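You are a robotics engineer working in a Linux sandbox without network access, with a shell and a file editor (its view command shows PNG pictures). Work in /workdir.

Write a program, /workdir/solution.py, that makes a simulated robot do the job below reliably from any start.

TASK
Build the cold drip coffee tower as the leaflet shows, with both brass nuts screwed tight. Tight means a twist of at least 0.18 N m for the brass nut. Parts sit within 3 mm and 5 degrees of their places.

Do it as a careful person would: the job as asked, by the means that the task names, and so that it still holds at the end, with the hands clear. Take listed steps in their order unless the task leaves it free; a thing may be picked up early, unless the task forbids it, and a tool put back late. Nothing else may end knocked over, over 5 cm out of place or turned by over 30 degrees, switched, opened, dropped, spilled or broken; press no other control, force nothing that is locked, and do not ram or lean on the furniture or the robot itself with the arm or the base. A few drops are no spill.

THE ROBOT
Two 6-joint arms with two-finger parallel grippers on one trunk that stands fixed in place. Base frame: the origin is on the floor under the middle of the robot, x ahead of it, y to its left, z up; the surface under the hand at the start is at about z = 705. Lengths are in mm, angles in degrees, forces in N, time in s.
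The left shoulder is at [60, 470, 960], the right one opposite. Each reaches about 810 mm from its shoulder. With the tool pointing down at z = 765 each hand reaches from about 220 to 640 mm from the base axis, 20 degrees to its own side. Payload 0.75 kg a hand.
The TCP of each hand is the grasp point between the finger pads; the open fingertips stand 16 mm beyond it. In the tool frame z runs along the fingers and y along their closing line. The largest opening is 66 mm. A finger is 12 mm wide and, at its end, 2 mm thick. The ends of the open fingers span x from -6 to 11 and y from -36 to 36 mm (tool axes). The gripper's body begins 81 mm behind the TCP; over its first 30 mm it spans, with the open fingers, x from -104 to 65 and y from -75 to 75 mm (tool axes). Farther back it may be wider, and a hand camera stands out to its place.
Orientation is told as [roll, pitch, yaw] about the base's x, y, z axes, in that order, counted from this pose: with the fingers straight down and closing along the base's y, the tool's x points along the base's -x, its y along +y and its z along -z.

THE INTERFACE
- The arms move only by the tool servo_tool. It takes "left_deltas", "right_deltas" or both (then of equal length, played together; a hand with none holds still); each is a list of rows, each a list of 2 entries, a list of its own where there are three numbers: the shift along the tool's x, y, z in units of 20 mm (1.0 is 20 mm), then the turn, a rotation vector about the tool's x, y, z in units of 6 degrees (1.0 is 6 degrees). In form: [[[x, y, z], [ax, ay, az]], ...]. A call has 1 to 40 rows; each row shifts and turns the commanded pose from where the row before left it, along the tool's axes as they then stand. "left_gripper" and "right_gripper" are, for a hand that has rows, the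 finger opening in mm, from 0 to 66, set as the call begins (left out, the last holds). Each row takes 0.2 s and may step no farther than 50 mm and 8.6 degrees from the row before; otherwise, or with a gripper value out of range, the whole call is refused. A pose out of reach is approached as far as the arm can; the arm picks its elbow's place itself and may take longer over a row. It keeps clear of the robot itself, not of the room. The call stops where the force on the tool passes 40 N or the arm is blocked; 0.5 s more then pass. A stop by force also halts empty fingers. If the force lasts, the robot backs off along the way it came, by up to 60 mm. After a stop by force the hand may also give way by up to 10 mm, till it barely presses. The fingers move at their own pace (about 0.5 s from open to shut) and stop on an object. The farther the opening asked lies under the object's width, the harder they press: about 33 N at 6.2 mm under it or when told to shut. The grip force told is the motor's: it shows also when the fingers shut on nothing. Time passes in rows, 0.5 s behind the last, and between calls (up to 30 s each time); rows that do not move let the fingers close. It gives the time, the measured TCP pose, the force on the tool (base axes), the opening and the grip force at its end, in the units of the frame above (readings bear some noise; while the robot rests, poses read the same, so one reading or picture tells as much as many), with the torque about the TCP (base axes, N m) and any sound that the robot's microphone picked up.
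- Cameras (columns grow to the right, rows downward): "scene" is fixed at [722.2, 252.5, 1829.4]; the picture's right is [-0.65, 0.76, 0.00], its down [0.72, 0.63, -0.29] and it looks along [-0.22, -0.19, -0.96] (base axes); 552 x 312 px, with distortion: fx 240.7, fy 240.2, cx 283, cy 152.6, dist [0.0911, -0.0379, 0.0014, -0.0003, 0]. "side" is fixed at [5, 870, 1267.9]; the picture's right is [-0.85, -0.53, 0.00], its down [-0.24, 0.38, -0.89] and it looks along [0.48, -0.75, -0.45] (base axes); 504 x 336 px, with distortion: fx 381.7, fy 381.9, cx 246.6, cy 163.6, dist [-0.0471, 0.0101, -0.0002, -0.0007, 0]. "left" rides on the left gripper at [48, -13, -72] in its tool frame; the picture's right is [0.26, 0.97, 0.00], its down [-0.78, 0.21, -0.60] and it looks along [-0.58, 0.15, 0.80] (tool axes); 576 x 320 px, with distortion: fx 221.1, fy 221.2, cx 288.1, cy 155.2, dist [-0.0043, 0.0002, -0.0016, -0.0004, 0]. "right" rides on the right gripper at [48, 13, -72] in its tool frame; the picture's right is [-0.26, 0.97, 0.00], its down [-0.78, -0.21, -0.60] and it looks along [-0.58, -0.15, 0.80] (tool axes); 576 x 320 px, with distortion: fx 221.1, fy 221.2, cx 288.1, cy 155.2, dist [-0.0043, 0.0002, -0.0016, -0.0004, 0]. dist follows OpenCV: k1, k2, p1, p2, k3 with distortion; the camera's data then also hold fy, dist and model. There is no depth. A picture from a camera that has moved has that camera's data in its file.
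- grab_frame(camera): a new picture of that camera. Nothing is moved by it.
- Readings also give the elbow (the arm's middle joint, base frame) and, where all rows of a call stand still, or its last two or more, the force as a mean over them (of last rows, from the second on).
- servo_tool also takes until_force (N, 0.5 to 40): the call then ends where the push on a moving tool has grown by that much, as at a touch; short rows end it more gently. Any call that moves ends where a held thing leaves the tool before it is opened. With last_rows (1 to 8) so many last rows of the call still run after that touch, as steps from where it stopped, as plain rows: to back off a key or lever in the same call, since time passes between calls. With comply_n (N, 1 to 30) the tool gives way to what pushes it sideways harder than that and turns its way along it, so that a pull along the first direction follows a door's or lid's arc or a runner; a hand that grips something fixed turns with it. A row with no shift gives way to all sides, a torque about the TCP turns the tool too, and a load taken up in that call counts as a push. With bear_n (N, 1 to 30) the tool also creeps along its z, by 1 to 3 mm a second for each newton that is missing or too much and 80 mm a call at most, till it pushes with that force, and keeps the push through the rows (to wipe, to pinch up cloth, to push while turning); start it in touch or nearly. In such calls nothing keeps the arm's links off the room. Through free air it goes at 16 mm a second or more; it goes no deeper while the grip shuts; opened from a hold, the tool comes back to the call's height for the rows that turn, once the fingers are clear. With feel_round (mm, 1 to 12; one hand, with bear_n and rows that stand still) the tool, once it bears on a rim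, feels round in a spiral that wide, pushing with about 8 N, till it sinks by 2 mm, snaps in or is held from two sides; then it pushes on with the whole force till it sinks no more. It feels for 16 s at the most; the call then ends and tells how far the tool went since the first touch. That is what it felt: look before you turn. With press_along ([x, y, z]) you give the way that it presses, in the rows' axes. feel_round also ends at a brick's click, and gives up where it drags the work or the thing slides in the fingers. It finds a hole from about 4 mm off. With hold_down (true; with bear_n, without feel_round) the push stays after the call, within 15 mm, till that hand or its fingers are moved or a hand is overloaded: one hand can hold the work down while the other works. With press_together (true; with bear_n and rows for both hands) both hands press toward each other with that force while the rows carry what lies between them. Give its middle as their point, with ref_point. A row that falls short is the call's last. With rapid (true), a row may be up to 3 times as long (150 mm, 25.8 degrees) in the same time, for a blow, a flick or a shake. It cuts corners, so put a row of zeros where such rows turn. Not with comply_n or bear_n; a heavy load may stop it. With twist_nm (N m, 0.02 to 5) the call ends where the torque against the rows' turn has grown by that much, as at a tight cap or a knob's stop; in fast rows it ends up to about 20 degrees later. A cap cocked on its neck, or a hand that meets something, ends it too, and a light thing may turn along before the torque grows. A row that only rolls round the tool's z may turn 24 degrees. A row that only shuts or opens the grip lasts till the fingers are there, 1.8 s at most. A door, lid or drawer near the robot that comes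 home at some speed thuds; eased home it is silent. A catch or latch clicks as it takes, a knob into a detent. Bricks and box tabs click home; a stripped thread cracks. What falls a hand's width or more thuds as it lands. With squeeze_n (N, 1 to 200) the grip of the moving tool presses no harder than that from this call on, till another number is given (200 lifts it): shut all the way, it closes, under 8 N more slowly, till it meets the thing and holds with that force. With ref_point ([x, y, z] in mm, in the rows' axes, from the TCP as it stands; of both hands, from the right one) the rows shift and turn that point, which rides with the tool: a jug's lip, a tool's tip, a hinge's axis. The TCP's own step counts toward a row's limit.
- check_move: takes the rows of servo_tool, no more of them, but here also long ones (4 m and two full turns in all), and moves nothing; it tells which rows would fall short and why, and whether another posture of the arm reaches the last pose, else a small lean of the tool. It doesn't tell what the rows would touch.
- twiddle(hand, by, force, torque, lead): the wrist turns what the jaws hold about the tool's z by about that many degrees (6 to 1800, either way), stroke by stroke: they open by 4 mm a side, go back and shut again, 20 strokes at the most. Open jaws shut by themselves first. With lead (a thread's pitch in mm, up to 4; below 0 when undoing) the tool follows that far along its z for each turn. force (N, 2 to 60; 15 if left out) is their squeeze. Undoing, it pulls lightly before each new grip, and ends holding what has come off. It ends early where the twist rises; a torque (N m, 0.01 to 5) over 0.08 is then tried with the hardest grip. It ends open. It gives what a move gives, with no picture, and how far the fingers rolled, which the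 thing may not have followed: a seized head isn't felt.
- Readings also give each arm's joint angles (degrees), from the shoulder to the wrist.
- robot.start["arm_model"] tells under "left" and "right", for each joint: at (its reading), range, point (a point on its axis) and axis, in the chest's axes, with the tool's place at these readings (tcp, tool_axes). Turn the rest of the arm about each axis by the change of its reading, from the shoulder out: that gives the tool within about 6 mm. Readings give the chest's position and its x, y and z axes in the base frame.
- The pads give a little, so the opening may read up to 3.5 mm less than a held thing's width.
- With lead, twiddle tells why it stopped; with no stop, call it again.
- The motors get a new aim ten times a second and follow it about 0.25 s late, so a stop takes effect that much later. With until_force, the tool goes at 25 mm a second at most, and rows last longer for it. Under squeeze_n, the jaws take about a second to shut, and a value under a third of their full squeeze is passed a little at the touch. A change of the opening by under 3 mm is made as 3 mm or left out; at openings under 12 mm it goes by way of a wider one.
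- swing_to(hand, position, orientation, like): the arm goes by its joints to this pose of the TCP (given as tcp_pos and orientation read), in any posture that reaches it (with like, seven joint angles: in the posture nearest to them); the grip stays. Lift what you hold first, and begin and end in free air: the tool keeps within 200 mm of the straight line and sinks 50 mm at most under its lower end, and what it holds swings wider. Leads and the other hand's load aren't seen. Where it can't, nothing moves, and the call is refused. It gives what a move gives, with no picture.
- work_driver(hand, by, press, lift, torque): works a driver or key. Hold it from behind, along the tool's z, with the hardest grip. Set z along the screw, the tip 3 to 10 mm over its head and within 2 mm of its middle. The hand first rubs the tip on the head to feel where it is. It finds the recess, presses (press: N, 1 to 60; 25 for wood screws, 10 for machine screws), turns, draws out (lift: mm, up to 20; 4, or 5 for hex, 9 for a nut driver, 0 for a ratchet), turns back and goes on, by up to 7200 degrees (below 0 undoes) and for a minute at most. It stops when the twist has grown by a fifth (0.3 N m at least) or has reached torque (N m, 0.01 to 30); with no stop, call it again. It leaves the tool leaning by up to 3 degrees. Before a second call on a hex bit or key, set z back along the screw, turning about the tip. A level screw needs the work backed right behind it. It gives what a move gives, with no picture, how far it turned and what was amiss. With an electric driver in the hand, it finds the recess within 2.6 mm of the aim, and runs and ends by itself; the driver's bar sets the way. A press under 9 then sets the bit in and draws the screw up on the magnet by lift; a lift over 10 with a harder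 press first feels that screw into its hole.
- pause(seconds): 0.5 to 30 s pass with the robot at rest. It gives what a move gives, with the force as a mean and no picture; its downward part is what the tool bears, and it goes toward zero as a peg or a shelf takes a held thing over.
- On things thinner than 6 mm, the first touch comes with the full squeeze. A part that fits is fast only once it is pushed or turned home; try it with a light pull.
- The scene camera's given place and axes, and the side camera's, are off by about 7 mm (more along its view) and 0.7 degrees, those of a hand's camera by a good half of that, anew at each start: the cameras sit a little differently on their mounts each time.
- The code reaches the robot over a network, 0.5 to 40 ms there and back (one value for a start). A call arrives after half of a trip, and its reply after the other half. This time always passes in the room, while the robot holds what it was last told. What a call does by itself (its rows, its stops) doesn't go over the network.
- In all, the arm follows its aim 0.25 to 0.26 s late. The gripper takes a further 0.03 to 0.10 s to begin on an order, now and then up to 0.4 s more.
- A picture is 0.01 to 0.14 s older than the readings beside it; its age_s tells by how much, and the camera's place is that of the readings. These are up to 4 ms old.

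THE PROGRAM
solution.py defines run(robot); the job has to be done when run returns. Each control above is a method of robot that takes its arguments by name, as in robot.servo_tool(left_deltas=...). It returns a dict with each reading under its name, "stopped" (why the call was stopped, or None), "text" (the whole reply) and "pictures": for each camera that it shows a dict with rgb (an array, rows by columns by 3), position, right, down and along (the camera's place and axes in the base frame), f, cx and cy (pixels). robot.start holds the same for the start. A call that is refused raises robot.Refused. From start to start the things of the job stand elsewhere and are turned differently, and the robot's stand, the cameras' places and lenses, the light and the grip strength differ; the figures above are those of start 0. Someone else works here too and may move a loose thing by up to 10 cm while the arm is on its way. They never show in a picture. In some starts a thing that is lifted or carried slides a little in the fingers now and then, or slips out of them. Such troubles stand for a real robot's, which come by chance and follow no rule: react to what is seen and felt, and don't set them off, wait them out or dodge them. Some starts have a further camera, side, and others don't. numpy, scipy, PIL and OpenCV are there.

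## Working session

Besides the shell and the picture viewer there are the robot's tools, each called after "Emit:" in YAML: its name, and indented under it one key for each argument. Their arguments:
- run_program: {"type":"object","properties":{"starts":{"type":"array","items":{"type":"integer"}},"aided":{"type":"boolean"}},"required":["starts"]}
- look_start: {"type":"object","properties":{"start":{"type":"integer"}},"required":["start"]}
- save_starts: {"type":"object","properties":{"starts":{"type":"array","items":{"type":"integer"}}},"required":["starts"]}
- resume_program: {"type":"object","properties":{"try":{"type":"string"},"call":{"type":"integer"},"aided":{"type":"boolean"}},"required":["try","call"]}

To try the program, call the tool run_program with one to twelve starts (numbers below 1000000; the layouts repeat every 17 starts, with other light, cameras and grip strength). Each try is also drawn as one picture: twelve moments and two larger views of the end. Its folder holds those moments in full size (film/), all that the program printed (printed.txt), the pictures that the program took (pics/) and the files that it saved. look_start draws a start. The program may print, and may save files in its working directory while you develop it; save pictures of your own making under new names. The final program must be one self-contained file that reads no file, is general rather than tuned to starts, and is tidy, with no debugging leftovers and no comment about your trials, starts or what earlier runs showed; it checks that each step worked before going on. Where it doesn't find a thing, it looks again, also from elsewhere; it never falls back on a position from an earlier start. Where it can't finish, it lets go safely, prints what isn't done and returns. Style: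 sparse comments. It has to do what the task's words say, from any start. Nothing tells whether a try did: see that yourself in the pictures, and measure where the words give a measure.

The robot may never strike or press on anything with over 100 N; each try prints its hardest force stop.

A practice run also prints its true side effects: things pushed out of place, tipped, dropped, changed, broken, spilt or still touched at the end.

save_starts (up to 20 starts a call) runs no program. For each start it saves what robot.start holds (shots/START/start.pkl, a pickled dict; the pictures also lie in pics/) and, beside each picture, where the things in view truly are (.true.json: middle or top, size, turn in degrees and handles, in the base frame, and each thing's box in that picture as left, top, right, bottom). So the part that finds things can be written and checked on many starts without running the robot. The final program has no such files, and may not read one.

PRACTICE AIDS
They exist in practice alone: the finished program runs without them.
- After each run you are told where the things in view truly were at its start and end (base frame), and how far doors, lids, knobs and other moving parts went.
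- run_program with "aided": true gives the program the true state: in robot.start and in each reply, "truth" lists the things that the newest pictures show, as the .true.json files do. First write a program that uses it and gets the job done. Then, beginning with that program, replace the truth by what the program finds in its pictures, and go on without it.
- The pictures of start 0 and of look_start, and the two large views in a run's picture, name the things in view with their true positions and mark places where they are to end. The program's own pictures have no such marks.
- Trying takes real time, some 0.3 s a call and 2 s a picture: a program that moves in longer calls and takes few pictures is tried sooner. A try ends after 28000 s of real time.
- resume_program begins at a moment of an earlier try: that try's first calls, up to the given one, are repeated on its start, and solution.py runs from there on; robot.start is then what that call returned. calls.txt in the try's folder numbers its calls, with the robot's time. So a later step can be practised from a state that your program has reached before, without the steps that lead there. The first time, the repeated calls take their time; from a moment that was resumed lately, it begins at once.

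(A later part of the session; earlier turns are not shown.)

```bash
cd /workdir; cat src/d_fit.py src/d_locate.py src/d_mosaic.py
```

```text
# ---------------------------------------------------------------- fitting shapes to picture edges

SWAY = rad([0.15, 0.15, 0.15, 0.2, 0.2, 0.4])
DICE = np.random.default_rng(0)


def freedom(bodies, shift, turn, axes=np.eye(3), pivot=None):
    """How bodies may be off together (mm and degrees, one sigma), as twists about each one's origin."""
    pivot = bodies[0].middle if pivot is None else pivot
    turns, used = axes * rad(turn), np.r_[shift, turn] > 0
    return {b: np.block([[axes * shift, np.cross(turns.T, b.T[:3, 3] - pivot).T], [np.zeros((3, 3)), turns]])[:, used]
            for b in bodies}


def outline(body, view, T, blockers, gap=3.0):
    """The body's visible edge points: places, pixels, normals and how they move per millimetre."""
    points, steps = body.shape.edges(apply(inverse(body.T), T[:3, 3]))
    points, steps = apply(body.T, points), steps @ body.T[:3, :3].T
    uv, depth = view.project(points, T)
    along = view.project(points + steps * 0.1, T)[0] - uv
    keep = view.sees(uv) & (depth > 15)
    keep &= np.diff(np.cumsum(keep * np.minimum(10 * norm(along, axis=1), gap)) // gap, prepend=0) > 0
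    for other in blockers:
        keep[keep] = ~other.blocks(points[keep], T[:3, 3])
    uv, normal = uv[keep], unit(along[keep])[:, ::-1] * [1, -1]
    slope = np.c_[normal * view.K[[0, 1], [0, 1]], -((uv - view.K[:2, 2]) * normal).sum(1)] / depth[keep, None]
    return points[keep], uv, normal, slope @ T[:3, :3].T


def crossings(view, uv, normal, reach):
    """The strongest picture edges along each normal: offsets in pixels and strengths from 0 to 1."""
    offsets = np.arange(-reach - 1.5, reach + 1.6, 0.5)
    across = normal[:, ::-1] * [1, -1]
    at = uv[:, None, None] + offsets[:, None] * normal[:, None, None] + \
        np.array([-1.5, 0, 1.5])[:, None, None] * across[:, None, None]
    strip = cv2.remap(view.smooth, at.reshape(len(uv), -1, 2).astype(np.float32), None, cv2.INTER_CUBIC,
                      borderMode=cv2.BORDER_REPLICATE).reshape(len(uv), 3, -1, 3)
    change = strip[:, :, 3:] - strip[:, :, :-3]
    g = norm(change.mean(1), axis=2) / 1.5
    askew = norm(change[:, 0] - change[:, 2], axis=2) / 3
    a, b, c = g[:, :-2], g[:, 1:-1], g[:, 2:]
    place = offsets[2:-3] + 0.25 + 0.25 * (a - c) / np.minimum(a - 2 * b + c, -1e-6)
    strength = b * b / (b * b + view.grain ** 2 + 3 * askew[:, 1:-1] ** 2)
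    strength *= (b > a) & (b >= c) & view.sees(at[:, 1, 2:-3])
    top = np.argsort(-strength, axis=1)[:, :2 + int(reach // 3)]
    return np.take_along_axis(place, top, 1), np.take_along_axis(strength, top, 1)


def snap(d, places, strengths, width):
    pull = strengths * np.exp(-0.5 * ((places - d[..., None]) / width) ** 2)
    return pull.max(-1), places[np.arange(len(places)), pull.argmax(-1)]


def settle(J, places, strengths, x0, starts, widths):
    """Moves each start to the nearest good agreement of edges and prior; gives the best and its covariance."""
    x, eye = starts, np.eye(J.shape[1])
    for width in widths:
        pull, target = snap(x @ J.T, places, strengths, width)
        weighted = (pull ** 2 / (pull + 0.15) / (1.5 * width) ** 2)[:, None, :] * J.T
        H = weighted @ J + eye
        x = np.linalg.solve(H, weighted @ target[:, :, None] - x0[:, None])[:, :, 0]
    best = np.argmax(snap(x @ J.T, places, strengths, widths[-1])[0].sum(1) - 0.7 * ((x + x0) ** 2).sum(1))
    return x[best], np.linalg.inv(H[best])


def promising(J, places, strengths, x0, reach, keep=14):
    """Draws poses from the prior and keeps those that lie on most edges."""
    steps = np.arange(-reach - 2, reach + 3, dtype=np.float32)
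    table = snap(np.tile(steps[:, None], len(J)), places, strengths, 2.0)[0]
    table[[0, -1]] = table.mean()
    x = DICE.normal(size=(2400, J.shape[1])) * DICE.uniform(0.3, 1.3, (2400, 1))
    x[0] = 0
    for spread in (0.2, 0):
        index = np.clip(x @ J.T + reach + 2.5, 0, len(steps) - 1).astype(int)
        merit = table[index, np.arange(len(J))].sum(1) - 0.7 * ((x + x0) ** 2).sum(1)
        x = x[np.argsort(-merit)[:60]]
        if spread:
            x = np.vstack([x] + [x + DICE.normal(size=x.shape) * spread for _ in range(15)])
    return x[:keep]


def fit(freedoms, views, others=(), reach=10, fixed=(), gap=3.0):
    """Fits bodies to the views within their freedoms; all but the fixed views may sway a little.

    Each body gets its score (the share of its edges found), the number of edge points seen and its covariance.
    Gives the score of all together.
    """
    ends = np.cumsum([0] + [next(iter(f.values())).shape[1] for f in freedoms] + [6 * (v not in fixed) for v in views])
    n, x, modes = ends[len(freedoms)], np.zeros(ends[-1]), {}
    for k, group in enumerate(freedoms):
        for body, twists in group.items():
            modes.setdefault(body, np.zeros((6, len(x))))[:, ends[k]:ends[k + 1]] = twists
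            body.score, body.seen, body.spread = 0.0, 0, np.eye(6) * 1e4
    sways = [np.zeros((6, len(x))) for _ in views]
    for k, (view, sway) in enumerate(zip(views, sways), len(freedoms)):
        if view not in fixed:
            sway[:, ends[k]:ends[k + 1]] = view.joint_map() * SWAY
    origins, blockers = {b: b.T for b in modes}, list(modes) + [b for b in others if b not in modes]
    for stage, span in enumerate((reach, 4, 3)):
        found, cameras = [], [nudged(view.T, sway @ x) for view, sway in zip(views, sways)]
        for (i, body), (view, sway, T) in itertools.product(enumerate(modes), zip(views, sways, cameras)):
            points, uv, normal, slope = outline(body, view, T, blockers + view.hidden, gap * (1.5 if span > 4 else 1))
            if len(uv) > 3:
                J = np.c_[slope, np.cross(points - body.T[:3, 3], slope)] @ modes[body] \
                    - np.c_[slope, np.cross(points - T[:3, 3], slope)] @ sway
                found.append((J, *crossings(view, uv, normal, span), np.full(len(uv), i)))
        if not found:
            return 0.0
        J, places, strengths, owner = map(np.concatenate, zip(*found))
        if span > 4:
            few = slice(None, None, len(J) // 500 + 1)
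            part = J[few, :n], places[few], strengths[few], x[:n]
            x[:n] += settle(*part, promising(*part, span), (2.5, 2, 1.5, 1.2))[0]
        else:
            step, cover = settle(J, places, strengths, x, np.zeros((1, len(x))),
                                 (1.6, 1.3, 1, 0.8) if stage < 2 else (0.9, 0.7, 0.6))
            x += step
            pull = snap(J @ step, places, strengths, 0.9)[0]
            for i, (body, twists) in enumerate(modes.items()):
                body.seen = int((owner == i).sum())
                body.score = pull[owner == i].sum() / (body.seen + 5)
                body.spread = twists @ cover @ twists.T
        for body, twists in modes.items():
            body.T = nudged(origins[body], twists @ x)
    for view, sway in zip(views, sways):
        view.fitted = nudged(view.T, sway @ x)
    return pull.sum() / (len(pull) + 5)


# ---------------------------------------------------------------- searching for a pose

def ridges(view):
    """How much each pixel stands out as an edge, for eight directions of its normal."""
    if view.ridges is None:
        dx, dy = (cv2.Sobel(view.smooth, -1, 1 - k, k, ksize=1, scale=0.5) for k in (0, 1))
        xx, xy, yy = (dx * dx).sum(2), (dx * dy).sum(2), (dy * dy).sum(2)
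        maps = []
        for a in np.arange(8) * np.pi / 8:
            across = np.float32(xx * np.cos(a) ** 2 + xy * np.sin(2 * a) + yy * np.sin(a) ** 2)
            edge = np.float32(across / (across + view.grain ** 2 + 3 * (xx + yy - across)))
            maps.append(cv2.GaussianBlur(edge, (0, 0), 0.6) - cv2.GaussianBlur(edge, (0, 0), 4))
        view.ridges = np.int8(np.clip(maps, -1, 1) * 120) * np.int8(view.free)
    return view.ridges


def sweep(bodies, views, others, offsets):
    """The offset at which the bodies' outlines lie best on edges, with its merit."""
    total, count = np.zeros(len(offsets)), 20
    for view, body in itertools.product(views, bodies):
        _, uv, normal, _ = outline(body, view, view.T, bodies + others + view.hidden, 4.5)
        shifts = view.project(body.middle + offsets)[0] - view.project(body.middle)[0]
        u, v = (np.clip(np.float32(uv[:, k] + 0.5) + np.float32(shifts[:, k, None]), 0, view.size[k] - 1).astype(np.int32)
                for k in (0, 1))
        direction = np.round(np.arctan2(normal[:, 1], normal[:, 0]) * 8 / np.pi).astype(int) % 8
        total += ridges(view)[direction, v, u].sum(1) / 120
        count += len(uv)
    return total.max() / count ** 0.75, offsets[total.argmax()]


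def lattice(half, step, heights=(0,)):
    axis = np.arange(-(half // step), half // step + 1) * step
    return np.array(list(itertools.product(axis, axis, heights)), float)


def best_views(views, point, count):
    """The nearest views that show a point."""
    probes = point + lattice(20, 20)
    showing = [(norm(v.T[:3, 3] - point) / share, v) for v in views
               if (share := v.sees(v.project(probes)[0]).mean()) > 0.3]
    return [v for _, v in sorted(showing, key=lambda s: s[0])[:count]]


def leanings(*tilts):
    """Orientations tilted by these angles toward all sides."""
    return [rz(a) @ ry(rad(tilt)) for tilt in tilts
            for a in np.linspace(0, 2 * np.pi, max(1, round(26 * np.sin(rad(tilt)))), endpoint=False)]


def resting(kind, place, R):
    """The part with its middle over a place and its lowest point on the table."""
    shape = SHAPES[kind]
    return pose([*(place[:2] - R[:2] @ shape.middle), TABLE - (shape.fixed[:, :3] @ R[2]).min()], R)


def lowest(body):
    return apply(body.T, body.shape.fixed[:, :3])[:, 2].min()


def locate(kind, place, turns, views, others, half=12):
    """The part that fits the views best near a place, in one of these orientations or close to it."""
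    views = best_views(views, np.r_[place[:2], TABLE + 25], 9)
    others = [b for b in others if b.kind != "board" and norm((b.middle[:2] - place[:2])) < 90 + b.shape.radius]
    offsets, trials = lattice(half, 2, (0, 4.5, 9)), []
    for R in turns:
        body = Body(kind, resting(kind, place, R))
        merit, offset = sweep([body], views[:6], others, offsets)
        trials.append((merit, shifted(body.T, offset)))
    found = [Body(kind, T) for _, T in sorted(trials, key=lambda t: -t[0])[:3]]
    turn = {"shelf": (6, 1.5, 2), "base": (0.2, 0.2, 2), "board": (0.1, 0.1, 1.5)}.get(kind, (5, 5, 0))
    for body in found:
        fit([freedom([body], (2, 2, 2), turn, body.T[:3, :3])], views, others, 6, views)
        body.merit = body.score * body.seen ** 0.1 - 0.02 * max(abs(lowest(body) - TABLE - 4.5) - 7, 0)
    return max(found, key=lambda b: b.merit)


# ---------------------------------------------------------------- finding the things

PITCH = 2.5
PLAN = np.stack(np.meshgrid(np.arange(170, 860, PITCH), np.arange(-800, 800, PITCH), indexing="ij"), -1)


def tones(rgb):
    """Lightness, redness and blueness, as logarithms."""
    r, g, b = np.moveaxis(np.log(rgb + 12), -1, 0)
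    return np.stack([(r + g + b) / 3, r - g, b - g], -1)


def laid_flat(view, plan, z):
    """The view's colours at the plan's points at a height, and the weight of each."""
    points = np.dstack([plan, np.full(plan.shape[:2], z)])
    uv, depth = view.project(points)
    weight = view.sees(uv) * (depth > 50) * np.clip((680 - norm(points - view.T[:3, 3], axis=2)) / 250, 0, 1)
    return cv2.remap(view.smooth, uv.astype(np.float32), None, cv2.INTER_LINEAR), weight.astype(np.float32)


def wood_tone(views):
    flats = [laid_flat(view, PLAN[76:200:3, 90:530:3], TABLE) for view in views]
    seen = tones(np.vstack([rgb[weight > 0] for rgb, weight in flats]))
    return np.median(seen[seen[:, 1] - seen[:, 2] > 0.3], axis=0)


def mosaic(views, plan, z):
    """The views laid over each other at a height: tones, counted from the wood's, and edge directions."""
    total, weights = np.zeros((*plan.shape[:2], 5), np.float32), np.zeros(plan.shape[:2], np.float32)
    for view in views:
        rgb, weight = laid_flat(view, plan, z)
        image = tones(rgb) - view.chain.wood
        dx, dy = (cv2.Sobel(image, -1, k, 1 - k, scale=1 / 8) / TONE_SPREAD for k in (0, 1))
        xx, xy, yy = (dx * dx).sum(2), (dx * dy).sum(2), (dy * dy).sum(2)
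        total += np.dstack([image, np.dstack([xx - yy, 2 * xy]) / (xx + yy + 0.15)[..., None]]) * weight[..., None]
        weights += weight
    return np.where(weights[..., None] > 0.2, total / (weights[..., None] + 1e-6), np.nan)


# kind: tones in the mosaic, radius of the spot it makes there, heights at which to look for it
LOOKS = {"board": ([(-0.06, -0.31, 0.37), (0.3, -0.25, 0.25)], 0, [9]), "base": ([(-0.09, -0.06, 0.17)], 0, [25]),
         "shelf": ([(-0.06, -0.07, 0.17)], 0, [17]), "tank": ([(0.04, -0.48, 0.59)], 27, [33]),
         "cup": ([(0, -0.59, 0.07)], 26, [33]), "lid": ([(-0.75, -0.28, 0.3)], 26, [17]),
         "spreader": ([(0.46, -0.29, 0.33)], 26, [17]), "strainer": ([(0.05, -0.28, 0.31)], 26, [17]),
         "filter": ([(0.1, -0.26, 0.31)], 22, [9]), "sleeve": ([(-0.27, -0.02, -0.36)], 9, [60, 14]),
         "nut": ([(-0.25, -0.06, -0.41)], 13, [17]), "valve": ([(-0.2, -0.02, -0.3)], 6, [95, 12]),
         "jar": ([(-0.11, 0.05, -0.09)], 26, [33])}
TONE_SPREAD = np.float32([0.16, 0.06, 0.055])


def likeness(image, kind):
    return np.nan_to_num(np.max([1 / (1 + (((image[..., :3] - np.float32(tone)) / TONE_SPREAD) ** 2).sum(-1) / 6) ** 2
                                 for tone in LOOKS[kind][0]], axis=0)).astype(np.float32)


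def spot_map(image, kind):
    """How much each place looks like a round spot of the kind's tones, and how much like its tones alone."""
    r = LOOKS[kind][1] / PITCH
    image = np.nan_to_num(image[..., :3])
    inner, outer = cv2.GaussianBlur(image, (0, 0), 0.35 * r), cv2.GaussianBlur(image, (0, 0), 0.15 * r)
    steps = [np.round((1.3 * r + 1) * rz(a)[:2, 0]).astype(int) for a in np.arange(16) * np.pi / 8]
    contrast = np.sort([(((np.roll(outer, step, (0, 1)) - inner) / TONE_SPREAD) ** 2).sum(2) for step in steps], axis=0)
    like = likeness(inner, kind)
    return like * (contrast / (contrast + 1.5))[2:7].mean(0), like


def ring_map(image, radius):
    """How well edges run round each place at this radius."""
    x, y = np.mgrid[-15:16, -15:16] * PITCH
    band, twice = np.exp(-0.5 * ((np.hypot(x, y) - radius) / 1.5) ** 2), 2 * np.arctan2(y, x)
    return sum(cv2.filter2D(np.nan_to_num(image[..., k]), -1, np.float32(band * wave / band.sum()))
               for k, wave in ((3, np.cos(twice)), (4, np.sin(twice))))


def plate_map(image, kind):
    """How well the kind's rectangle covers its tones at each place, and at which turn."""
    dx, dy = SHAPES[kind].plates[0][:2]
    half = int(np.hypot(dx, dy) / PITCH) + 8
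    grid = np.dstack(np.mgrid[-half:half + 1, -half:half + 1]) * PITCH
    like, turns, maps = likeness(image, kind), rad(np.arange(0, 180, 4)), []
    for turn in turns:
        beyond = (abs(grid @ rz(turn)[:2, :2]) - [dx, dy]).max(2)
        inside, rim = beyond < 0, abs(beyond - 8) < 6
        maps.append(cv2.filter2D(like, -1, np.float32(inside / inside.sum() - 0.8 * rim / rim.sum()),
                                 borderType=cv2.BORDER_CONSTANT))
    return np.max(maps, axis=0), turns[np.argmax(maps, axis=0)]


def proposals(kind, plan, image_at, count):
    """The likeliest places for a kind, each with its strength and turn."""
    strength, turn = np.zeros((2, *plan.shape[:2]))
    for height in LOOKS[kind][2]:
        new, turn = (spot_map if LOOKS[kind][1] else plate_map)(image_at(TABLE + height), kind)
        strength = np.maximum(strength, new)
    for _ in range(count):
        k = np.unravel_index(strength.argmax(), strength.shape)
        yield plan[k], strength[k], turn[k]
        strength[norm(plan - plan[k], axis=2) < (20 if LOOKS[kind][1] else SHAPES[kind].plates[0][1] * 1.2)] = 0
```

```bash
cd /workdir; cat src/c_view.py src/e_arm.py
```

```text
# ---------------------------------------------------------------- pictures and self-calibration

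PLAY = rad([0.03, 0.03, 0.03, 0.06, 0.05, 0.12])
# How far an arm's joint zeros, camera mount and stand may be off.
ERRORS = np.r_[rad([0.8, 0.4, 0.4, 2.5, 2, 2]), 3, 3, 3.5, rad([0.3] * 3), 5, 3, 1, rad([0.25, 0.25, 0.01])]


class View:
    """An undistorted picture of a hand camera, with the fingers masked out."""

    def __init__(self, picture, chain, told, opening):
        self.K = np.array([[picture["f"], 0, picture["cx"]], [0, picture.get("fy", picture["f"]), picture["cy"]],
                           [0, 0, 1]])
        rgb = np.ascontiguousarray(picture["rgb"], np.uint8)
        self.size = rgb.shape[1::-1]
        maps = cv2.initUndistortRectifyMap(self.K, np.array(picture.get("dist", np.zeros(5))), None, self.K,
                                           self.size, cv2.CV_32FC1)
        self.rgb = cv2.remap(rgb, *maps, cv2.INTER_CUBIC, borderMode=cv2.BORDER_REPLICATE)
        self.smooth = cv2.GaussianBlur(self.rgb.astype(np.float32), (0, 0), 0.5)
        self.grain = 3 + 1.2 * np.median(norm(self.smooth[::4, 2:] - self.smooth[::4, :-2], axis=2)) / 2
        self.chain, self.told, self.opening = chain, told, opening
        self.play, self.hidden, self.ridges = np.zeros(6), [], None
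        self.locate()

    def locate(self):
        self.T = self.fitted = self.chain.camera(self.told + self.play)
        self.tool = self.T @ inverse(self.chain.mount)
        self.free = np.zeros(self.size[::-1], np.uint8)
        self.free[2:-2, 2:-2] = 1
        for corners in finger_pieces(self.opening):
            self.cover(apply(self.tool, corners))
        self.free = cv2.erode(self.free, np.ones((7, 7), np.uint8))

    def cover(self, corners):
        """Masks the outline of a convex body."""
        c = apply(inverse(self.T), corners)
        front, back = c[c[:, 2] > 5], c[c[:, 2] <= 5]
        if len(front):
            cuts = [a + (b - a) * (a[2] - 5) / (a[2] - b[2]) for a in front for b in back]
            uv = np.vstack([front] + cuts) @ self.K.T
            hull = cv2.convexHull(np.clip(uv[:, :2] / uv[:, 2:], -2e4, 2e4).round().astype(np.int32))
            cv2.fillConvexPoly(self.free, hull, 0)

    def project(self, points, T=None):
        T = self.T if T is None else T
        c = (points - T[:3, 3]) @ T[:3, :3]
        depth = np.maximum(c[..., 2], 1e-3)
        return c[..., :2] / depth[..., None] * self.K[[0, 1], [0, 1]] + self.K[:2, 2], depth

    def rays(self, uv):
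        return np.c_[uv, np.ones(len(uv))] @ np.linalg.inv(self.K).T @ self.T[:3, :3].T

    def sees(self, uv):
        u = np.clip(uv[..., 0] + 0.5, 0, self.size[0] - 1).astype(int)
        v = np.clip(uv[..., 1] + 0.5, 0, self.size[1] - 1).astype(int)
        return self.free[v, u] > 0

    def joint_map(self):
        return self.chain.jacobian(self.told + self.play + self.chain.offsets, self.T[:3, 3])


def table_features(view, step=1.3, half=420):
    """SIFT features of the picture laid flat on the table: pixels, places and descriptors."""
    middle = view.T[:3, 3] + view.T[:3, 2] * 200
    axis = np.arange(-half, half, step)
    grid = np.stack([*np.meshgrid(middle[0] + axis, middle[1] + axis), np.full((len(axis),) * 2, TABLE)], -1)
    uv, depth = view.project(grid)
    usable = view.sees(uv) & (depth > 50) & (norm(grid - view.T[:3, 3], axis=-1) < 620) & (grid[..., 0] > 170)
    tint = cv2.remap(cv2.GaussianBlur(view.smooth, (0, 0), 2), uv.astype(np.float32), None, cv2.INTER_LINEAR)
    usable &= tint[..., 0] - tint[..., 2] > 0.07 * tint.sum(2)
    grey = cv2.GaussianBlur(view.rgb.astype(np.float32).sum(2), (0, 0), 0.5)
    flat = cv2.remap(np.log(grey + 60), uv.astype(np.float32), None, cv2.INTER_CUBIC, borderMode=cv2.BORDER_REPLICATE)
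    flat = np.uint8(128 + 127 * np.tanh(7 * (flat - cv2.GaussianBlur(flat, (0, 0), 10))))
    sift = cv2.SIFT_create(1500, contrastThreshold=0.02, edgeThreshold=14, enable_precise_upscale=True)
    spots = {k.pt: k for k in sift.detect(flat, cv2.erode(usable.astype(np.uint8), np.ones((11, 11))))}
    for k in spots.values():
        k.angle = 0
    keys, words = sift.compute(flat, list(spots.values()))
    if len(keys) < 10:
        return None
    places = np.array([k.pt for k in keys]) * step - half + middle[:2]
    pixels = view.project(np.c_[places, np.full(len(places), TABLE)])[0]
    return pixels, places, np.sqrt(words / (words.sum(1, keepdims=True) + 1e-6))


def table_matches(views):
    """Matched pixels for each pair of views, and which of them surely lie on the table, not the floor."""
    features = [table_features(v) for v in views]
    matches = []
    for (i, a), (j, b) in itertools.combinations([f for f in enumerate(features) if f[1]], 2):
        near = (abs(a[1][:, None, 0] - b[1][:, 0]) < 110) & (abs(a[1][:, None, 1] - b[1][:, 1]) < 110)
        gap = np.sqrt(np.maximum(2 - 2 * (a[2] @ b[2].T) * near, 0))
        best, two = gap.argmin(1), np.partition(gap, 1, axis=1)[:, :2]
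        mine = np.flatnonzero((two[:, 0] < 0.85 * two[:, 1]) & (gap.argmin(0)[best] == np.arange(len(best))))
        here, there = a[1][mine], b[1][best[mine]]
        sure = (abs((here + there) / 2 - [540, -80]) < [180, 610]).all(1)
        agree = cv2.findHomography(here[sure], there[sure], cv2.RANSAC, 1.8)[1] if sure.sum() >= 10 else None
        sure[sure] = agree is not None and agree.sum() >= 9 and agree.ravel() > 0
        if len(mine) >= 8:
            matches.append((i, j, a[0][mine], b[0][best[mine]], sure))
    return matches


def on_table(view, uv, height):
    """Where pixels meet the table, how that moves with the camera and the table, and its covariance."""
    d = view.rays(uv)
    reach = (height - view.T[2, 3]) / d[:, 2]
    along = (np.eye(3) - d[:, :, None] / d[:, 2, None, None] * EZ)[:, :2]
    slope = np.concatenate([along, -along @ cross_matrices(d * reach[:, None])], 2)
    blur = along @ view.T[:3, :2] * (0.5 * reach / view.K[0, 0])[:, None, None]
    return view.T[:2, 3] + d[:, :2] * reach[:, None], slope, d[:, :2] / d[:, 2:], blur @ blur.transpose(0, 2, 1)


def own_fingers(views):
    """The median of one camera's pictures, in which only its fingers stay sharp, and their edges."""
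    view = copy.copy(views[0])
    view.smooth, view.free = np.median([v.smooth for v in views], axis=0), np.ones_like(view.free)
    edges = FINGER_EDGES + [0, view.opening / 2, 0]
    return view, Body("fingers", np.eye(4), Shape(wires=np.vstack([edges, edges * [1, -1, 1]])))


def finger_terms(view, fingers, reach):
    """The normal equations that the fingers' edges give for the camera's mount."""
    mount = view.chain.mount
    points, uv, normal, slope = outline(fingers, view, mount, [])
    places, strengths = crossings(view, uv, normal, reach)
    J = np.c_[slope, np.cross(points - mount[:3, 3], slope)]
    w = 2 * strengths[:, 0] / (1 + (4 * places[:, 0] / reach) ** 2)
    return J.T * w @ J, J.T * w @ places[:, 0]


def calibrate(chains, views):
    """Finds the arms' errors from the table's grain; gives the matches per view."""
    matches = table_matches(views)
    fingers = [own_fingers([v for v in views if v.chain is chain]) for chain in chains]
    n, first = len(views), 18 * len(chains)
    sigma = np.r_[np.tile(ERRORS, len(chains)), np.tile(PLAY, n), 1.5]
    x = np.zeros(len(sigma))
    for turn in range(17):
        H, g, counts = np.zeros((6 * n + 1,) * 2), np.zeros(6 * n + 1), np.zeros(n, int)
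        for i, j, a, b, sure in matches:
            if turn < 9 and not sure.any():
                continue
            A, B = on_table(views[i], a, TABLE + x[-1]), on_table(views[j], b, TABLE + x[-1])
            white = np.linalg.inv(np.linalg.cholesky(A[3] + B[3]))
            r = (white @ (A[0] - B[0])[:, :, None])[:, :, 0]
            J = white @ np.concatenate([A[1], -B[1], (A[2] - B[2])[:, :, None]], 2)
            miss = norm(r, axis=1)
            w = np.repeat((sure | (turn >= 9)) * (1 + (miss / max(1.5, 120 * 0.6 ** turn)) ** 2) ** -2 / 4, 2)
            J, cols = J.reshape(-1, 13), np.r_[6 * i:6 * i + 6, 6 * j:6 * j + 6, 6 * n]
            H[np.ix_(cols, cols)] += J.T * w @ J
            g[cols] += J.T * w @ r.ravel()
            counts[[i, j]] += (miss < 2).sum()
        G = np.zeros((6 * n + 1, len(x)))
        G[-1, -1] = 1
        for i, view in enumerate(views):
            rows, k = slice(6 * i, 6 * i + 6), 18 * chains.index(view.chain)
            G[rows, k:k + 6] = G[rows, first + 6 * i:first + 6 * i + 6] = view.joint_map()
            G[rows, k + 6:k + 12] = np.kron(np.eye(2), view.tool[:3, :3])
            G[rows, k + 12:k + 18] = np.eye(6)
            G[6 * i:6 * i + 3, k + 15:k + 18] = cross_matrices((view.chain.shoulder - view.T[:3, 3])[None])[0]
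        H, g = G.T @ H @ G + np.diag(sigma ** -2), G.T @ g + x / sigma ** 2
        for k, own in enumerate(fingers if turn > 9 else []):
            mount = slice(18 * k + 6, 18 * k + 12)
            terms = finger_terms(*own, max(3, 49 - 3.5 * turn))
            H[mount, mount] += terms[0]
            g[mount] += terms[1]
        x -= np.linalg.solve(H, g)
        for chain, (zeros, mount, stand) in zip(chains, x[:first].reshape(-1, 3, 6).copy()):
            chain.offsets, chain.mount, chain.stand = zeros, nudged(chain.told_mount, mount), nudged(chain.told_stand, stand)
        for i, view in enumerate(views):
            view.play = x[first + 6 * i:first + 6 * i + 6].copy()
            view.locate()
    calibrate.info = (x, np.sqrt(np.diag(np.linalg.inv(H))))  # DEV
    return counts


# ---------------------------------------------------------------- moving an arm

say = lambda *a: None  # DEV
STILL = [[0.0, 0.0, 0.0], [0.0, 0.0, 0.0]]
OPEN = 66.0


class Arm(Chain):
    """An arm that is steered in true poses, with its joints' sag and friction made up for."""

    def __init__(self, robot, name, arms):
        super().__init__(robot.start, name)
        self.robot, self.name, self.arms = robot, name, arms
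        self.side = 1 if name == "left" else -1
        self.aim, self.way, self.held = None, np.ones(6), None
        self.learnt = np.zeros((2, 6))
        self.note(robot.start)

    def note(self, reply):
        self.told = self.read(reply, self.name)
        self.opening = float(reply[self.name + "_opening"])

    def call(self, control, **options):
        try:
            reply = getattr(self.robot, control)(**options)
        except self.robot.Refused as refusal:
            raise Trouble(f"the {self.name} arm refused a move: {refusal}")
        for arm in self.arms:
            arm.note(reply)
        return reply

    @property
    def q(self):
        return self.told + self.offsets

    @property
    def T(self):
        return self.fk(self.q)

    def lag(self, q, way):
        """How far the joints stay from their command when they last moved that way."""
        load = self.load(q)
        friction = rad([0.33, 0.3, 0.35, 0.25, 0.15, 0.5] + abs(load) * [0, 0.06, 0.04, 0, 0, 0])
        learnt = self.learnt[0] * (1 - way) / 2 + self.learnt[1] * (1 + way) / 2
        return rad(load * [0, 0.125, 0.13, 0.45, 0.4, 0]) - friction * way + learnt

    def load(self, q):
        T, axes, points = self.links(q)
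        masses = [(0.8, points[1:3].mean(0), 2), (0.9, points[2:4].mean(0), 3), (1.1, (points[5] + T[:3, 3]) / 2, 5)]
        return sum(m * 0.00981 * (np.cross(EZ, at - points) * axes).sum(1) * (np.arange(6) < n) for m, at, n in masses)

    def reach(self, T):
        q = self.ik(T)
        if q is None:
            raise Trouble(f"a pose is out of the {self.name} arm's reach")
        return q

    def learn(self, T, gain=0.6):
        """Takes what the arm misses a pose by into the lag, little of the restless height; gives that miss."""
        error = difference(self.T, T)[:3]
        miss = self.q - self.reach(shifted(T, 0.4 * error[2] * EZ))
        if abs(miss).max() < rad(2.5):
            self.learnt[(self.way > 0).astype(int), np.arange(6)] += gain * miss
            self.learnt = self.learnt.clip(-rad(1.2), rad(1.2))
        return error

    def aims_through(self, poses, bias=0.0):
        postures, aims = [self.reach(T) for T in poses], []
        for a, b in zip(postures, postures[1:]):
            self.way = np.where(abs(b - a) > rad(0.1) / len(poses), np.sign(b - a), self.way)
            aims.append(self.command(b + bias, self.way))
        return aims

    def advance(self, step, stride=4.0):
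        """Shifts the tool on from where it stands, keeping the joints' present lead."""
        T, n = self.T, int(norm(step) / stride) + 1
        bias = self.reach(self.aim) - self.reach(self.command(self.q, self.way))
        return self.send(self.aims_through([shifted(T, step * k / n) for k in range(n + 1)], bias), 1)

    def line(self, T, stride=10.0, start=None, rest=1, **options):
        """Moves the tool straight to a pose."""
        start = self.T if start is None else start
        x = difference(T, start)
        n = int(max(norm(x[:3]), 3 * deg(norm(x[3:]))) / stride) + 1
        return self.send(self.aims_through([nudged(start, x * k / n) for k in range(n + 1)]), rest, **options)

    def glide(self, T, last=14.0):
        """Moves straight to a pose and corrects the lag shortly before it."""
        x = difference(T, self.T)
        near = nudged(T, -x * min(0.6, last / norm(x[:3])))
        self.line(near, 12)
        self.learn(near, 0.8)
        return self.line(T, 6, near)

    def sink(self, T, within=0.6, tries=4):
        """Comes down on a pose, every joint moving as it will go on, till the readings agree."""
        way = np.where(np.linalg.solve(self.jacobian(self.reach(T)), np.r_[-EZ, 0, 0, 0]) < 0, -1.0, 1.0)
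        back = -rad([0.9, 1.5, 1.6, 1.2, 1.0, 1.6]) * way
        for attempt in range(tries):
            self.way = way
            self.send([self.command(self.reach(shifted(T, up * EZ)) + back * (k < 2), way)
                       for k, up in enumerate((14, 14, 14, 8.5, 4, 0))], 1)
            error = self.learn(T, 0.45 if attempt else 0.8)
            say("      sink", error)  # DEV
            if norm(error[:2]) < within * (1 + 0.2 * attempt) and abs(error[2]) < 4:
                break

    def stir(self, T, radii):
        """Circles round a pose, once for each radius, and ends on it."""
        ring = [shifted(T, r * rz(a)[:, 0]) for r in radii for a in np.arange(8) * np.pi / 4]
        return self.send(self.aims_through([T] + ring + [T]), 1)

    def roll(self, angle, rest=0):
        """Turns the last joint alone; gives the twist that the tool then exerts."""
        n = int(abs(deg(angle)) / 23.9) + 1
        rows = [[[0, 0, 0], [0, 0, deg(angle) / n / 6]]] * n
        self.way[5], self.aim = np.sign(angle), self.aim @ pose(R=rz(angle))
        return -self.T[:3, 2] @ self.play(rows + [STILL] * rest)[self.name + "_wrist_torque"]

    def relax(self):
        self.send([self.command(self.q, np.zeros(6))], 1)

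    def command(self, q, way):
        return self.fk(q - self.offsets - self.lag(q, way))

    def anchor(self):
        """Sets the commanded pose anew, to hold the arm where it is."""
        q = self.told - self.lag(self.q, np.zeros(6))
        self.aim = self.fk(q)
        T = self.told_stand @ inverse(self.stand) @ self.aim
        R = T[:3, :3] @ ry(np.pi)
        turns = deg([np.arctan2(R[2, 1], R[2, 2]), -np.arcsin(R[2, 0]), np.arctan2(R[1, 0], R[0, 0])])
        self.call("swing_to", hand=self.name, position=T[:3, 3].tolist(), orientation=turns.tolist(),
                  like=np.insert(deg(q) * self.signs, 2, 0).tolist())

    def astray(self):
        """Whether the arm stands farther from its command than sag and friction explain."""
        q = self.ik(self.aim)
        return q is None or abs(wrap(self.told - q - self.lag(self.q, self.way))).max() > rad(2.5)

    def rows(self, aims):
        rows = []
        for aim in aims:
            x = difference(aim, self.aim)
            n = int(max(norm(x[:3]) / 48, deg(norm(x[3:])) / 8.4)) + 1
            for _ in range(n):
                back = self.aim[:3, :3].T
                rows.append([(back @ x[:3] / n / 20).tolist(), (back @ deg(x[3:]) / n / 6).tolist()])
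                self.aim = nudged(self.aim, x / n)
        return rows

    def play(self, rows, **options):
        for k in range(0, len(rows), 40):
            reply = self.call("servo_tool", **{self.name + "_deltas": rows[k:k + 40]}, **options)
            if reply["stopped"]:
                self.anchor()
                raise Trouble(f"the {self.name} arm was stopped: {reply['stopped']}")
        return reply

    def send(self, aims, rest=0, **options):
        return self.play(self.rows(aims) + [STILL] * rest, **options)

    def follow(self, path, rest=1):
        """Goes through these postures, resting a moment at each."""
        aims, a, stride = [], self.q, 32.0 if self.held is None else 24.0
        for b in path:
            self.way = np.where(abs(b - a) > rad(0.05), np.sign(b - a), self.way)
            steps = np.linspace(a, b, 9)
            moves = np.array([difference(self.fk(v), self.fk(u)) for u, v in zip(steps, steps[1:])])
            n = int(8 * max(norm(moves[:, :3], axis=1).max() / stride, deg(norm(moves[:, 3:], axis=1)).max() / 7.5)) + 1
            aims += [self.command(a + (b - a) * min(k / n, 1), self.way) for k in range(1, n + 2)]
            a = b
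        return self.send(aims, rest - 1)

    def grip(self, opening, rest=3, **options):
        return self.send([], rest, **{self.name + "_gripper": float(opening)}, **options)

    def look(self):
        picture = self.robot.grab_frame(camera=self.name)["pictures"][self.name]
        return View(picture, self, self.told.copy(), self.opening)

    def hand_pose(self, x, y, z, heading, lean, roll=0):
        """A pose given for the right arm, mirrored for the left."""
        flip = -self.side
        return pose((x, y * flip, z), rz(rad(heading) * flip) @ rx(rad(roll) * flip) @ ry(rad(180 - lean)))


PARK = (260, -520, 1010, 0, 0)
SURVEY = [(220, -210, 990, 10, -5, -5), (410, -130, 1040, -10, -20, 5), (440, -50, 1010, -40, -5, 10),
          (420, -100, 1010, -70, -30, 20), (440, -510, 1010, -170, -35, 0), (450, -420, 1040, -20, -30, 20),
          (230, -210, 1010, 90, -25, -10), (400, -110, 1010, 140, -35, 15), (470, -520, 1040, 90, -10, 10),
          (450, -470, 1040, 170, -35, 20), (410, -520, 990, 110, -20, -10), (260, -560, 990, 10, -10, 20)]
```

```bash
cd /workdir; cat src/f_room.py src/g_cell.py src/h_grasp.py src/k_hands.py
```

```text
# ---------------------------------------------------------------- keeping clear

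PINCH = np.array([3.0, 0.0, 9.0])


def carried(T, balls):
    return np.c_[apply(T, balls[:, :3]), balls[:, 3]]


def finger_balls():
    balls = []
    for z in (14, 10, 5, -1, -8, -16, -26, -37, -49, -61, -72):
        back = 16 - z
        r, wide = min(1.5 + 0.14 * back, 10), min(5.5 + 0.35 * back, 28 if z > -55 else 21)
        balls += [(3.5 - 0.04 * back + x, min(0.11 * back, 6) + r, z, r) for x in np.linspace(r - wide, wide - r, 3)]
    return np.array(balls)


FINGER = finger_balls()
PALM = np.vstack([filled(-18, 18, -77, 77, -99, -73, 9), filled(-39, 12, -17, 17, -135, -87, 12),
                  filled(-58, -36, -14, 14, -137, -115, 10),
                  carried(pose((-79, 0, -117), ry(rad(27))), filled(-23, 23, -23, 23, -13, 13, 9)),
                  [(-6, 0, z, 38) for z in (-160, -180, -200)]])
LENS = np.vstack([filled(41, 67, -12, 12, -94, -69, 9), filled(17, 45, -6, 6, -92, -81, 6)])


def hand_balls(opening, side):
    """The gripper in its tool frame, the fingers first."""
    finger = FINGER + [0, opening / 2, 0, 0]
    return np.vstack([finger, finger * [1, -1, 1, 1], LENS - [0, 14 * side, 0, 0], PALM])


def hand_solids(arm):
    """The gripper as bodies that hide things."""
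    boxes = [((-20, 20), (-78, 78), (-100, -72)), ((-104, 32), (-38, 38), (-200, -95)),
             ((17, 68), (-14 - 14 * arm.side, 14 - 14 * arm.side), (-95, -68))]
    pieces = finger_pieces(arm.opening) + [np.array(list(itertools.product(*box)), float) for box in boxes]
    return [Body("hand", arm.T, Hull(corners)) for corners in pieces]


def arm_balls(arm, q, hand):
    """The hand's balls and the arm's links in the room."""
    T, _, joints = arm.links(q)
    links = np.vstack([np.linspace(joints[3], joints[2], 9)[1:], np.linspace(joints[2], joints[1], 5)[1:3]])
    return np.vstack([carried(T, hand), np.c_[links, np.full(len(links), 42.0)]])


def gaps(balls, bodies, far=60.0):
    """The room between each ball and the bodies, up to far."""
    flat = balls.reshape(-1, 4)
    least = flat[:, 2] - TABLE
    for body in bodies:
        near = np.flatnonzero(((flat[:, :3] - body.middle) ** 2).sum(1) < (body.shape.radius + far + flat[:, 3]) ** 2)
        least[near] = np.minimum(least[near], body.shape.distance(apply(inverse(body.T), flat[near, :3])))
    return np.minimum(least - flat[:, 3], far).reshape(balls.shape[:-1])


def apart(a, b):
    """The least gap between two sets of balls."""
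    return (cdist(a[:, :3], b[:, :3]) - a[:, 3:] - b[:, 3]).min()


def block(kind, x0, x1, y0, y1, z0, z1, T=np.eye(4)):
    """A box to keep out of."""
    shape = Shape(plates=[((x1 - x0) / 2, (y1 - y0) / 2, 0, z1 - z0, [])])
    return Body(kind, T @ pose(((x0 + x1) / 2, (y0 + y1) / 2, z0)), shape)


# ---------------------------------------------------------------- the two arms in the room

class Cell:
    """The arms, what is known of the room, and moves that keep clear of it."""

    def __init__(self, robot):
        self.arms = []
        self.arms += [Arm(robot, name, self.arms) for name in ("left", "right")]
        self.things, self.fixtures = [], [block("platform", -250, 180, -560, 560, 600, 830)]
        self.views = []

    def other(self, arm):
        return self.arms[arm is self.arms[0]]

    def obstacles(self, *leave):
        held = [arm.held for arm in self.arms]
        return [b for b in self.things + self.fixtures if b not in leave and b not in held]

    def outfit(self, arm):
        """The balls of the hand and of what it holds."""
        hand = hand_balls(arm.opening, arm.side)
        return hand if arm.held is None else np.vstack([hand, carried(arm.hold, arm.held.shape.balls())])

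    def room(self, arm, postures, hand, bodies, both=True):
        """The least gap in each posture; to the other arm it counts 25 mm less."""
        balls = np.array([arm_balls(arm, q, hand) for q in postures])
        least = gaps(balls, bodies).min(1)
        if both:
            other = self.other(arm)
            theirs = arm_balls(other, other.q, self.outfit(other))[::2]
            for k, mine in enumerate(balls[:, ::2]):
                least[k] = min(least[k], apart(mine, theirs) - 25)
        return least

    def route(self, arm, goal, margin=18.0):
        """Postures that lead to the goal through free air."""
        hand, bodies, start = self.outfit(arm), self.obstacles(), arm.q
        ends = self.room(arm, [start, goal], hand, bodies)
        lever = np.array([500, 500, 450, 200, 220, 110.0])

        def free(a, b):
            qs = np.linspace(a, b, int(norm((b - a) * lever) / 14) + 2)
            need = np.minimum.reduce([np.full(len(qs), margin)] +
                                     [gap - 1.5 + 0.08 * norm((qs - q) * lever, axis=1) for q, gap in zip((start, goal), ends)])
            return (self.room(arm, qs, hand, bodies) >= need).all()

        if free(start, goal):
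            return [goal]
        nodes = []
        for q, up, back in itertools.product((start, goal), (0, 40, 90, 160, 240), (0, 50, 120)):
            T = arm.fk(q)
            inward = unit((arm.shoulder - T[:3, 3]) * [1, 1, 0])
            nodes += [arm.ik(shifted(T, up * EZ + back * way)) for way in (inward, -T[:3, 2] * [1, 1, 0])[:1 + (back > 0)]]
        for share in DICE.uniform(0, 1, 50):
            nodes.append(start + (goal - start) * share + rad([0, -20, 5, 0, 0, 0]) + DICE.normal(size=6) * rad(14))
        nodes = [q for q in nodes if q is not None and arm.slack(q) > 0]
        nodes = np.array([start, goal] + [q for q, gap in zip(nodes, self.room(arm, nodes, hand, bodies)) if gap > margin])
        costs, known = norm((nodes[:, None] - nodes) * lever, axis=2) + 40, set()
        costs[0, 1] = costs[1, 0] = np.inf
        for _ in range(400):
            before = dijkstra(costs, indices=0, return_predecessors=True)[1]
            if before[1] < 0:
                break
            path = [1]
            while path[0]:
                path.insert(0, before[path[0]])
            for edge in zip(path, path[1:]):
                if edge not in known and not free(*nodes[list(edge)]):
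                    costs[edge] = costs[edge[::-1]] = np.inf
                    break
                known.add(edge)
            else:
                return list(nodes[path[1:]])
        raise Trouble(f"the {arm.name} arm finds no free way")

    def travel(self, arm, goal):
        if arm.astray():
            say("    astray")  # DEV
            arm.anchor()
        arm.follow(self.route(arm, goal))

    def park(self, arm):
        goal = arm.ik(arm.hand_pose(*PARK))
        if abs(goal - arm.q).max() > rad(5):
            self.travel(arm, goal)
            arm.anchor()

    def survey(self):
        """Looks over the table with both hands and calibrates the arms on those pictures."""
        for arm in self.arms:
            arm.anchor()
            if arm.T[2, 3] < 1000:
                arm.line(shifted(arm.T, (1010 - arm.T[2, 3]) * EZ), 25)
            arm.follow([arm.ik(arm.hand_pose(*PARK))])
        for arm in self.arms:
            for place in SURVEY:
                arm.follow([arm.ik(arm.hand_pose(*place))], rest=2)
                self.views.append(arm.look())
            arm.follow([arm.ik(arm.hand_pose(*PARK))])
        counts = calibrate(self.arms, self.views)
        for arm in self.arms:
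            arm.anchor()
        return counts


# ---------------------------------------------------------------- choosing grasps and viewpoints

# kind: pinch height, width there, best lean, squeeze
GRIPS = {"jar": (46, 57, 35, 18), "strainer": (15, 58, 30, 15), "cup": (48, 54, 35, 18), "filter": (52, 8, 35, 18),
         "spreader": (14, 54, 30, 15), "sleeve": (60, 18, 40, 22), "nut": (12, 29, 20, 22), "tank": (56, 57, 35, 18),
         "valve": (90, 14, 35, 18), "lid": (14, 57, 30, 15), "shelf": (9, 54, 10, 30)}


def grasp(height, heading, lean, along=0.0):
    """The tool's pose in a part's frame."""
    R = rz(heading) @ ry(np.pi - lean)
    return pose([along, 0, height] - R @ PINCH, R)


def styles(kind):
    """The grasps of a kind at heading zero, each with its cost, and the headings."""
    height, _, best, _ = GRIPS[kind]
    if kind == "shelf":
        return [(grasp(height, 0, rad(lean), along), 0.06 * abs(lean - best) + 0.05 * abs(along))
                for lean in range(0, 51, 5) for along in range(-80, 81, 10)], rad([0, 180])
    return [(grasp(height, 0, rad(lean)), 0.1 * abs(lean - best) + 3 * (lean < 0))
            for lean in (-35, -20, 0, 10, 20, 28, 35, 42, 50, 60, 75, 90)], rad(np.arange(0, 360, 15))


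def opening_for(kind):
    return min(OPEN, GRIPS[kind][1] + 22)


def ease(cell, arm, poses, opening, bodies, own=None):
    """How comfortably the arm stands in each pose, in millimetres of room; the fingers may come closer."""
    postures = [arm.ik(T) for T in poses]
    slack = np.array([-1 if q is None else arm.slack(q) for q in postures])
    result, good = np.full(len(poses), -99.0), np.flatnonzero(slack > 0)
    if len(good):
        hand = hand_balls(opening, arm.side)
        balls = np.array([arm_balls(arm, postures[k], hand) for k in good])
        room, n = gaps(balls, bodies, 30), 2 * len(FINGER)
        if own is not None:
            room[:, n:] = np.minimum(room[:, n:], gaps(balls[:, n:], [own], 30))
        tips = np.r_[FINGER[:, 2], FINGER[:, 2]] > -10
        room[:, :n] += np.where(tips, 7, 3)
        result[good] = np.minimum(room.min(1), 8 + deg(slack[good])) + 0.1 * np.minimum(room[:, n:].min(1), 30) - 3
    return result


def viewpoints(cell, arm, target, directions, distance):
    """Postures in which the hand camera sees the target, each with its direction's number and its room."""
    ray = unit(arm.mount[:3, :3] @ [0, -0.33, 1])
    poses = []
    for direction, turn in itertools.product(directions, rad(np.arange(0, 360, 30))):
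        R = rot(direction * turn) @ turn_onto(ray, -direction)
        poses.append(pose(target + direction * distance - R @ arm.mount[:3, 3], R))
    postures = [(q, k // 12) for k, q in enumerate(map(arm.ik, poses)) if q is not None and arm.slack(q) > rad(3)]
    if not postures:
        return []
    room = cell.room(arm, [q for q, _ in postures], cell.outfit(arm), cell.obstacles())
    return [(q, k, gap) for (q, k), gap in zip(postures, room)]


def heading_to(azimuth, elevation):
    return np.array([np.cos(azimuth) * np.cos(elevation), np.sin(azimuth) * np.cos(elevation), np.sin(elevation)])


# ---------------------------------------------------------------- picking and setting down

HOVER = pose((12, 0, -65))


def spin(a):
    return pose(R=rz(a))


def levelled(T):
    """The pose stood upright about its origin."""
    return pose(T[:3, 3], turn_onto(T[:3, 2], EZ) @ T[:3, :3])


class Hands(Cell):
    """Picks things up and lets them go."""

    def comfort(self, arm, part, poses, grasps, turns, hover=False):
        """For each grasp, the best turn about the part's axis and the ease with the part at all these poses."""
        tools = [spin(a) @ G for G in grasps for a in turns]
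        stations = [(T, np.eye(4)) for T in poses] + [(poses[0], HOVER)] * hover
        bodies, least = self.obstacles(part), np.full(len(tools), 14.0)
        for T, back in stations:
            live = np.flatnonzero(least > -8)
            least[live] = np.minimum(least[live], ease(self, arm, [T @ tools[k] @ back for k in live],
                                                       opening_for(part.kind), bodies, Body(part.kind, T)))
        outward = unit((poses[0][:3, 3] - arm.shoulder) * [1, 1, 0])
        least = (least + [0.8 * (poses[0] @ G)[:3, 0] @ -outward for G in tools]).reshape(len(grasps), -1)
        return turns[least.argmax(1)], least.max(1)

    def plan(self, part, goals, arms=None):
        """The best way to take a part to the goal poses: merit, arm, grasp and the part's turn at the goal."""
        options, turns = styles(part.kind)
        grasps, costs = [G for G, _ in options], np.array([cost for _, cost in options])
        plans = []
        for arm in arms or self.arms:
            here, first = self.comfort(arm, part, [part.T, shifted(part.T, 45 * EZ)], grasps, turns, hover=True)
            live = np.flatnonzero(first > -8)
            if len(live):
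                there, second = self.comfort(arm, part, goals, [grasps[k] for k in live], turns)
                worst = np.minimum(first[live], second)
                k = np.argmax(worst + 3 * np.minimum(worst - 4, 0) + 0.15 * (first[live] + second) - costs[live])
                plans.append((worst[k], arm, spin(here[live[k]]) @ grasps[live[k]], there[k] - here[live[k]]))
        return max(plans, key=lambda p: p[0], default=(-99, None, None, None))

    def refit(self, part, view):
        """Places a resting part anew by one picture; tells whether it is still about there."""
        before = part.T
        loose = part.tilt > rad(2)
        axes = part.T[:3, :3]
        fit([freedom([part], (3, 3, 1.2), (0, 0, 0)),
             freedom([part], (0, 0, 0), (3 if loose else 0.5,) * 2 + (1.5 * (part.kind == "shelf"),), axes)],
            [view], self.things, 14, [view])
        say("    refit", part.kind, part.middle - apply(before, part.shape.middle), round(part.score, 2), part.seen)  # DEV
        if part.score < 0.35:
            part.T = before
        return part.score >= 0.35

    def pick(self, arm, part, G, lift=45.0):
        _, width, _, squeeze = GRIPS[part.kind]
        arm.grip(opening_for(part.kind), 1)
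        self.travel(arm, arm.reach(part.T @ G @ HOVER))
        arm.send([], 1)
        arm.learn(part.T @ G @ HOVER)
        if not self.refit(part, arm.look()):
            raise Trouble(f"the {part.kind} is not where it was")
        T = part.T @ G
        arm.glide(T)
        for _ in range(2):
            if norm(arm.learn(T)) < 2:
                break
            arm.line(T @ pose((0, 0, -14)))
            arm.line(T, 6, T @ pose((0, 0, -14)))
        say("    at grasp", difference(arm.T, T)[:3])  # DEV
        arm.grip(0, 8, squeeze_n=squeeze)
        say("    opening", arm.opening)  # DEV
        if abs(arm.opening + 1.2 - width) > 3:
            raise Trouble(f"the fingers missed the {part.kind}")
        arm.held, arm.hold = part, inverse(arm.T) @ part.T
        arm.line(shifted(arm.T, lift * EZ), 8)

    def release(self, arm):
        part = arm.held
        part.T = arm.T @ arm.hold
        arm.grip(opening_for(part.kind), 3)
        arm.held = None

    def post(self, arm, points, postures, distance=160.0):
        """Sends the other arm to watch these points from the side; gives it, or None if there is no room."""
        watcher, target = self.other(arm), points.mean(0)
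        sample = next(v for v in self.views if v.chain is watcher)
        own = unit((arm.camera(arm.told)[:3, 3] - target) * [1, 1, 0])
        directions = [heading_to(a, e) for a in rad(np.arange(0, 360, 20)) for e in rad([14, 28, 45])]
        screens = [b for b in self.things if b is not arm.held] + hand_solids(arm)
        theirs = np.vstack([arm_balls(arm, q, self.outfit(arm))[::2] for q in postures])
        for distance in (distance, distance + 50):
            posts = []
            clear = [~np.any([b.blocks(points, target + d * distance) for b in screens], axis=0) for d in directions]
            for q, k, gap in viewpoints(self, watcher, target, directions, distance):
                gap = min(gap, apart(arm_balls(watcher, q, self.outfit(watcher))[::2], theirs) - 25) if gap > 5 else gap
                if gap > 5:
                    seen = (clear[k] & sample.sees(sample.project(points, watcher.fk(q) @ watcher.mount)[0])).mean()
                    posts.append((30 * seen + 12 * abs(np.cross(own, directions[k])[2]) + 0.4 * min(gap, 25)
                                  - 10 * abs(directions[k][2] - 0.35) - abs(q[3]) - 0.5 * abs(q[5]), q))
            for _, q in sorted(posts, key=lambda p: -p[0])[:3]:
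                try:
                    route = self.route(watcher, q)
                except Trouble:
                    continue
                watcher.grip(OPEN, 1)
                watcher.follow(route, rest=2)
                return watcher
        return None
```

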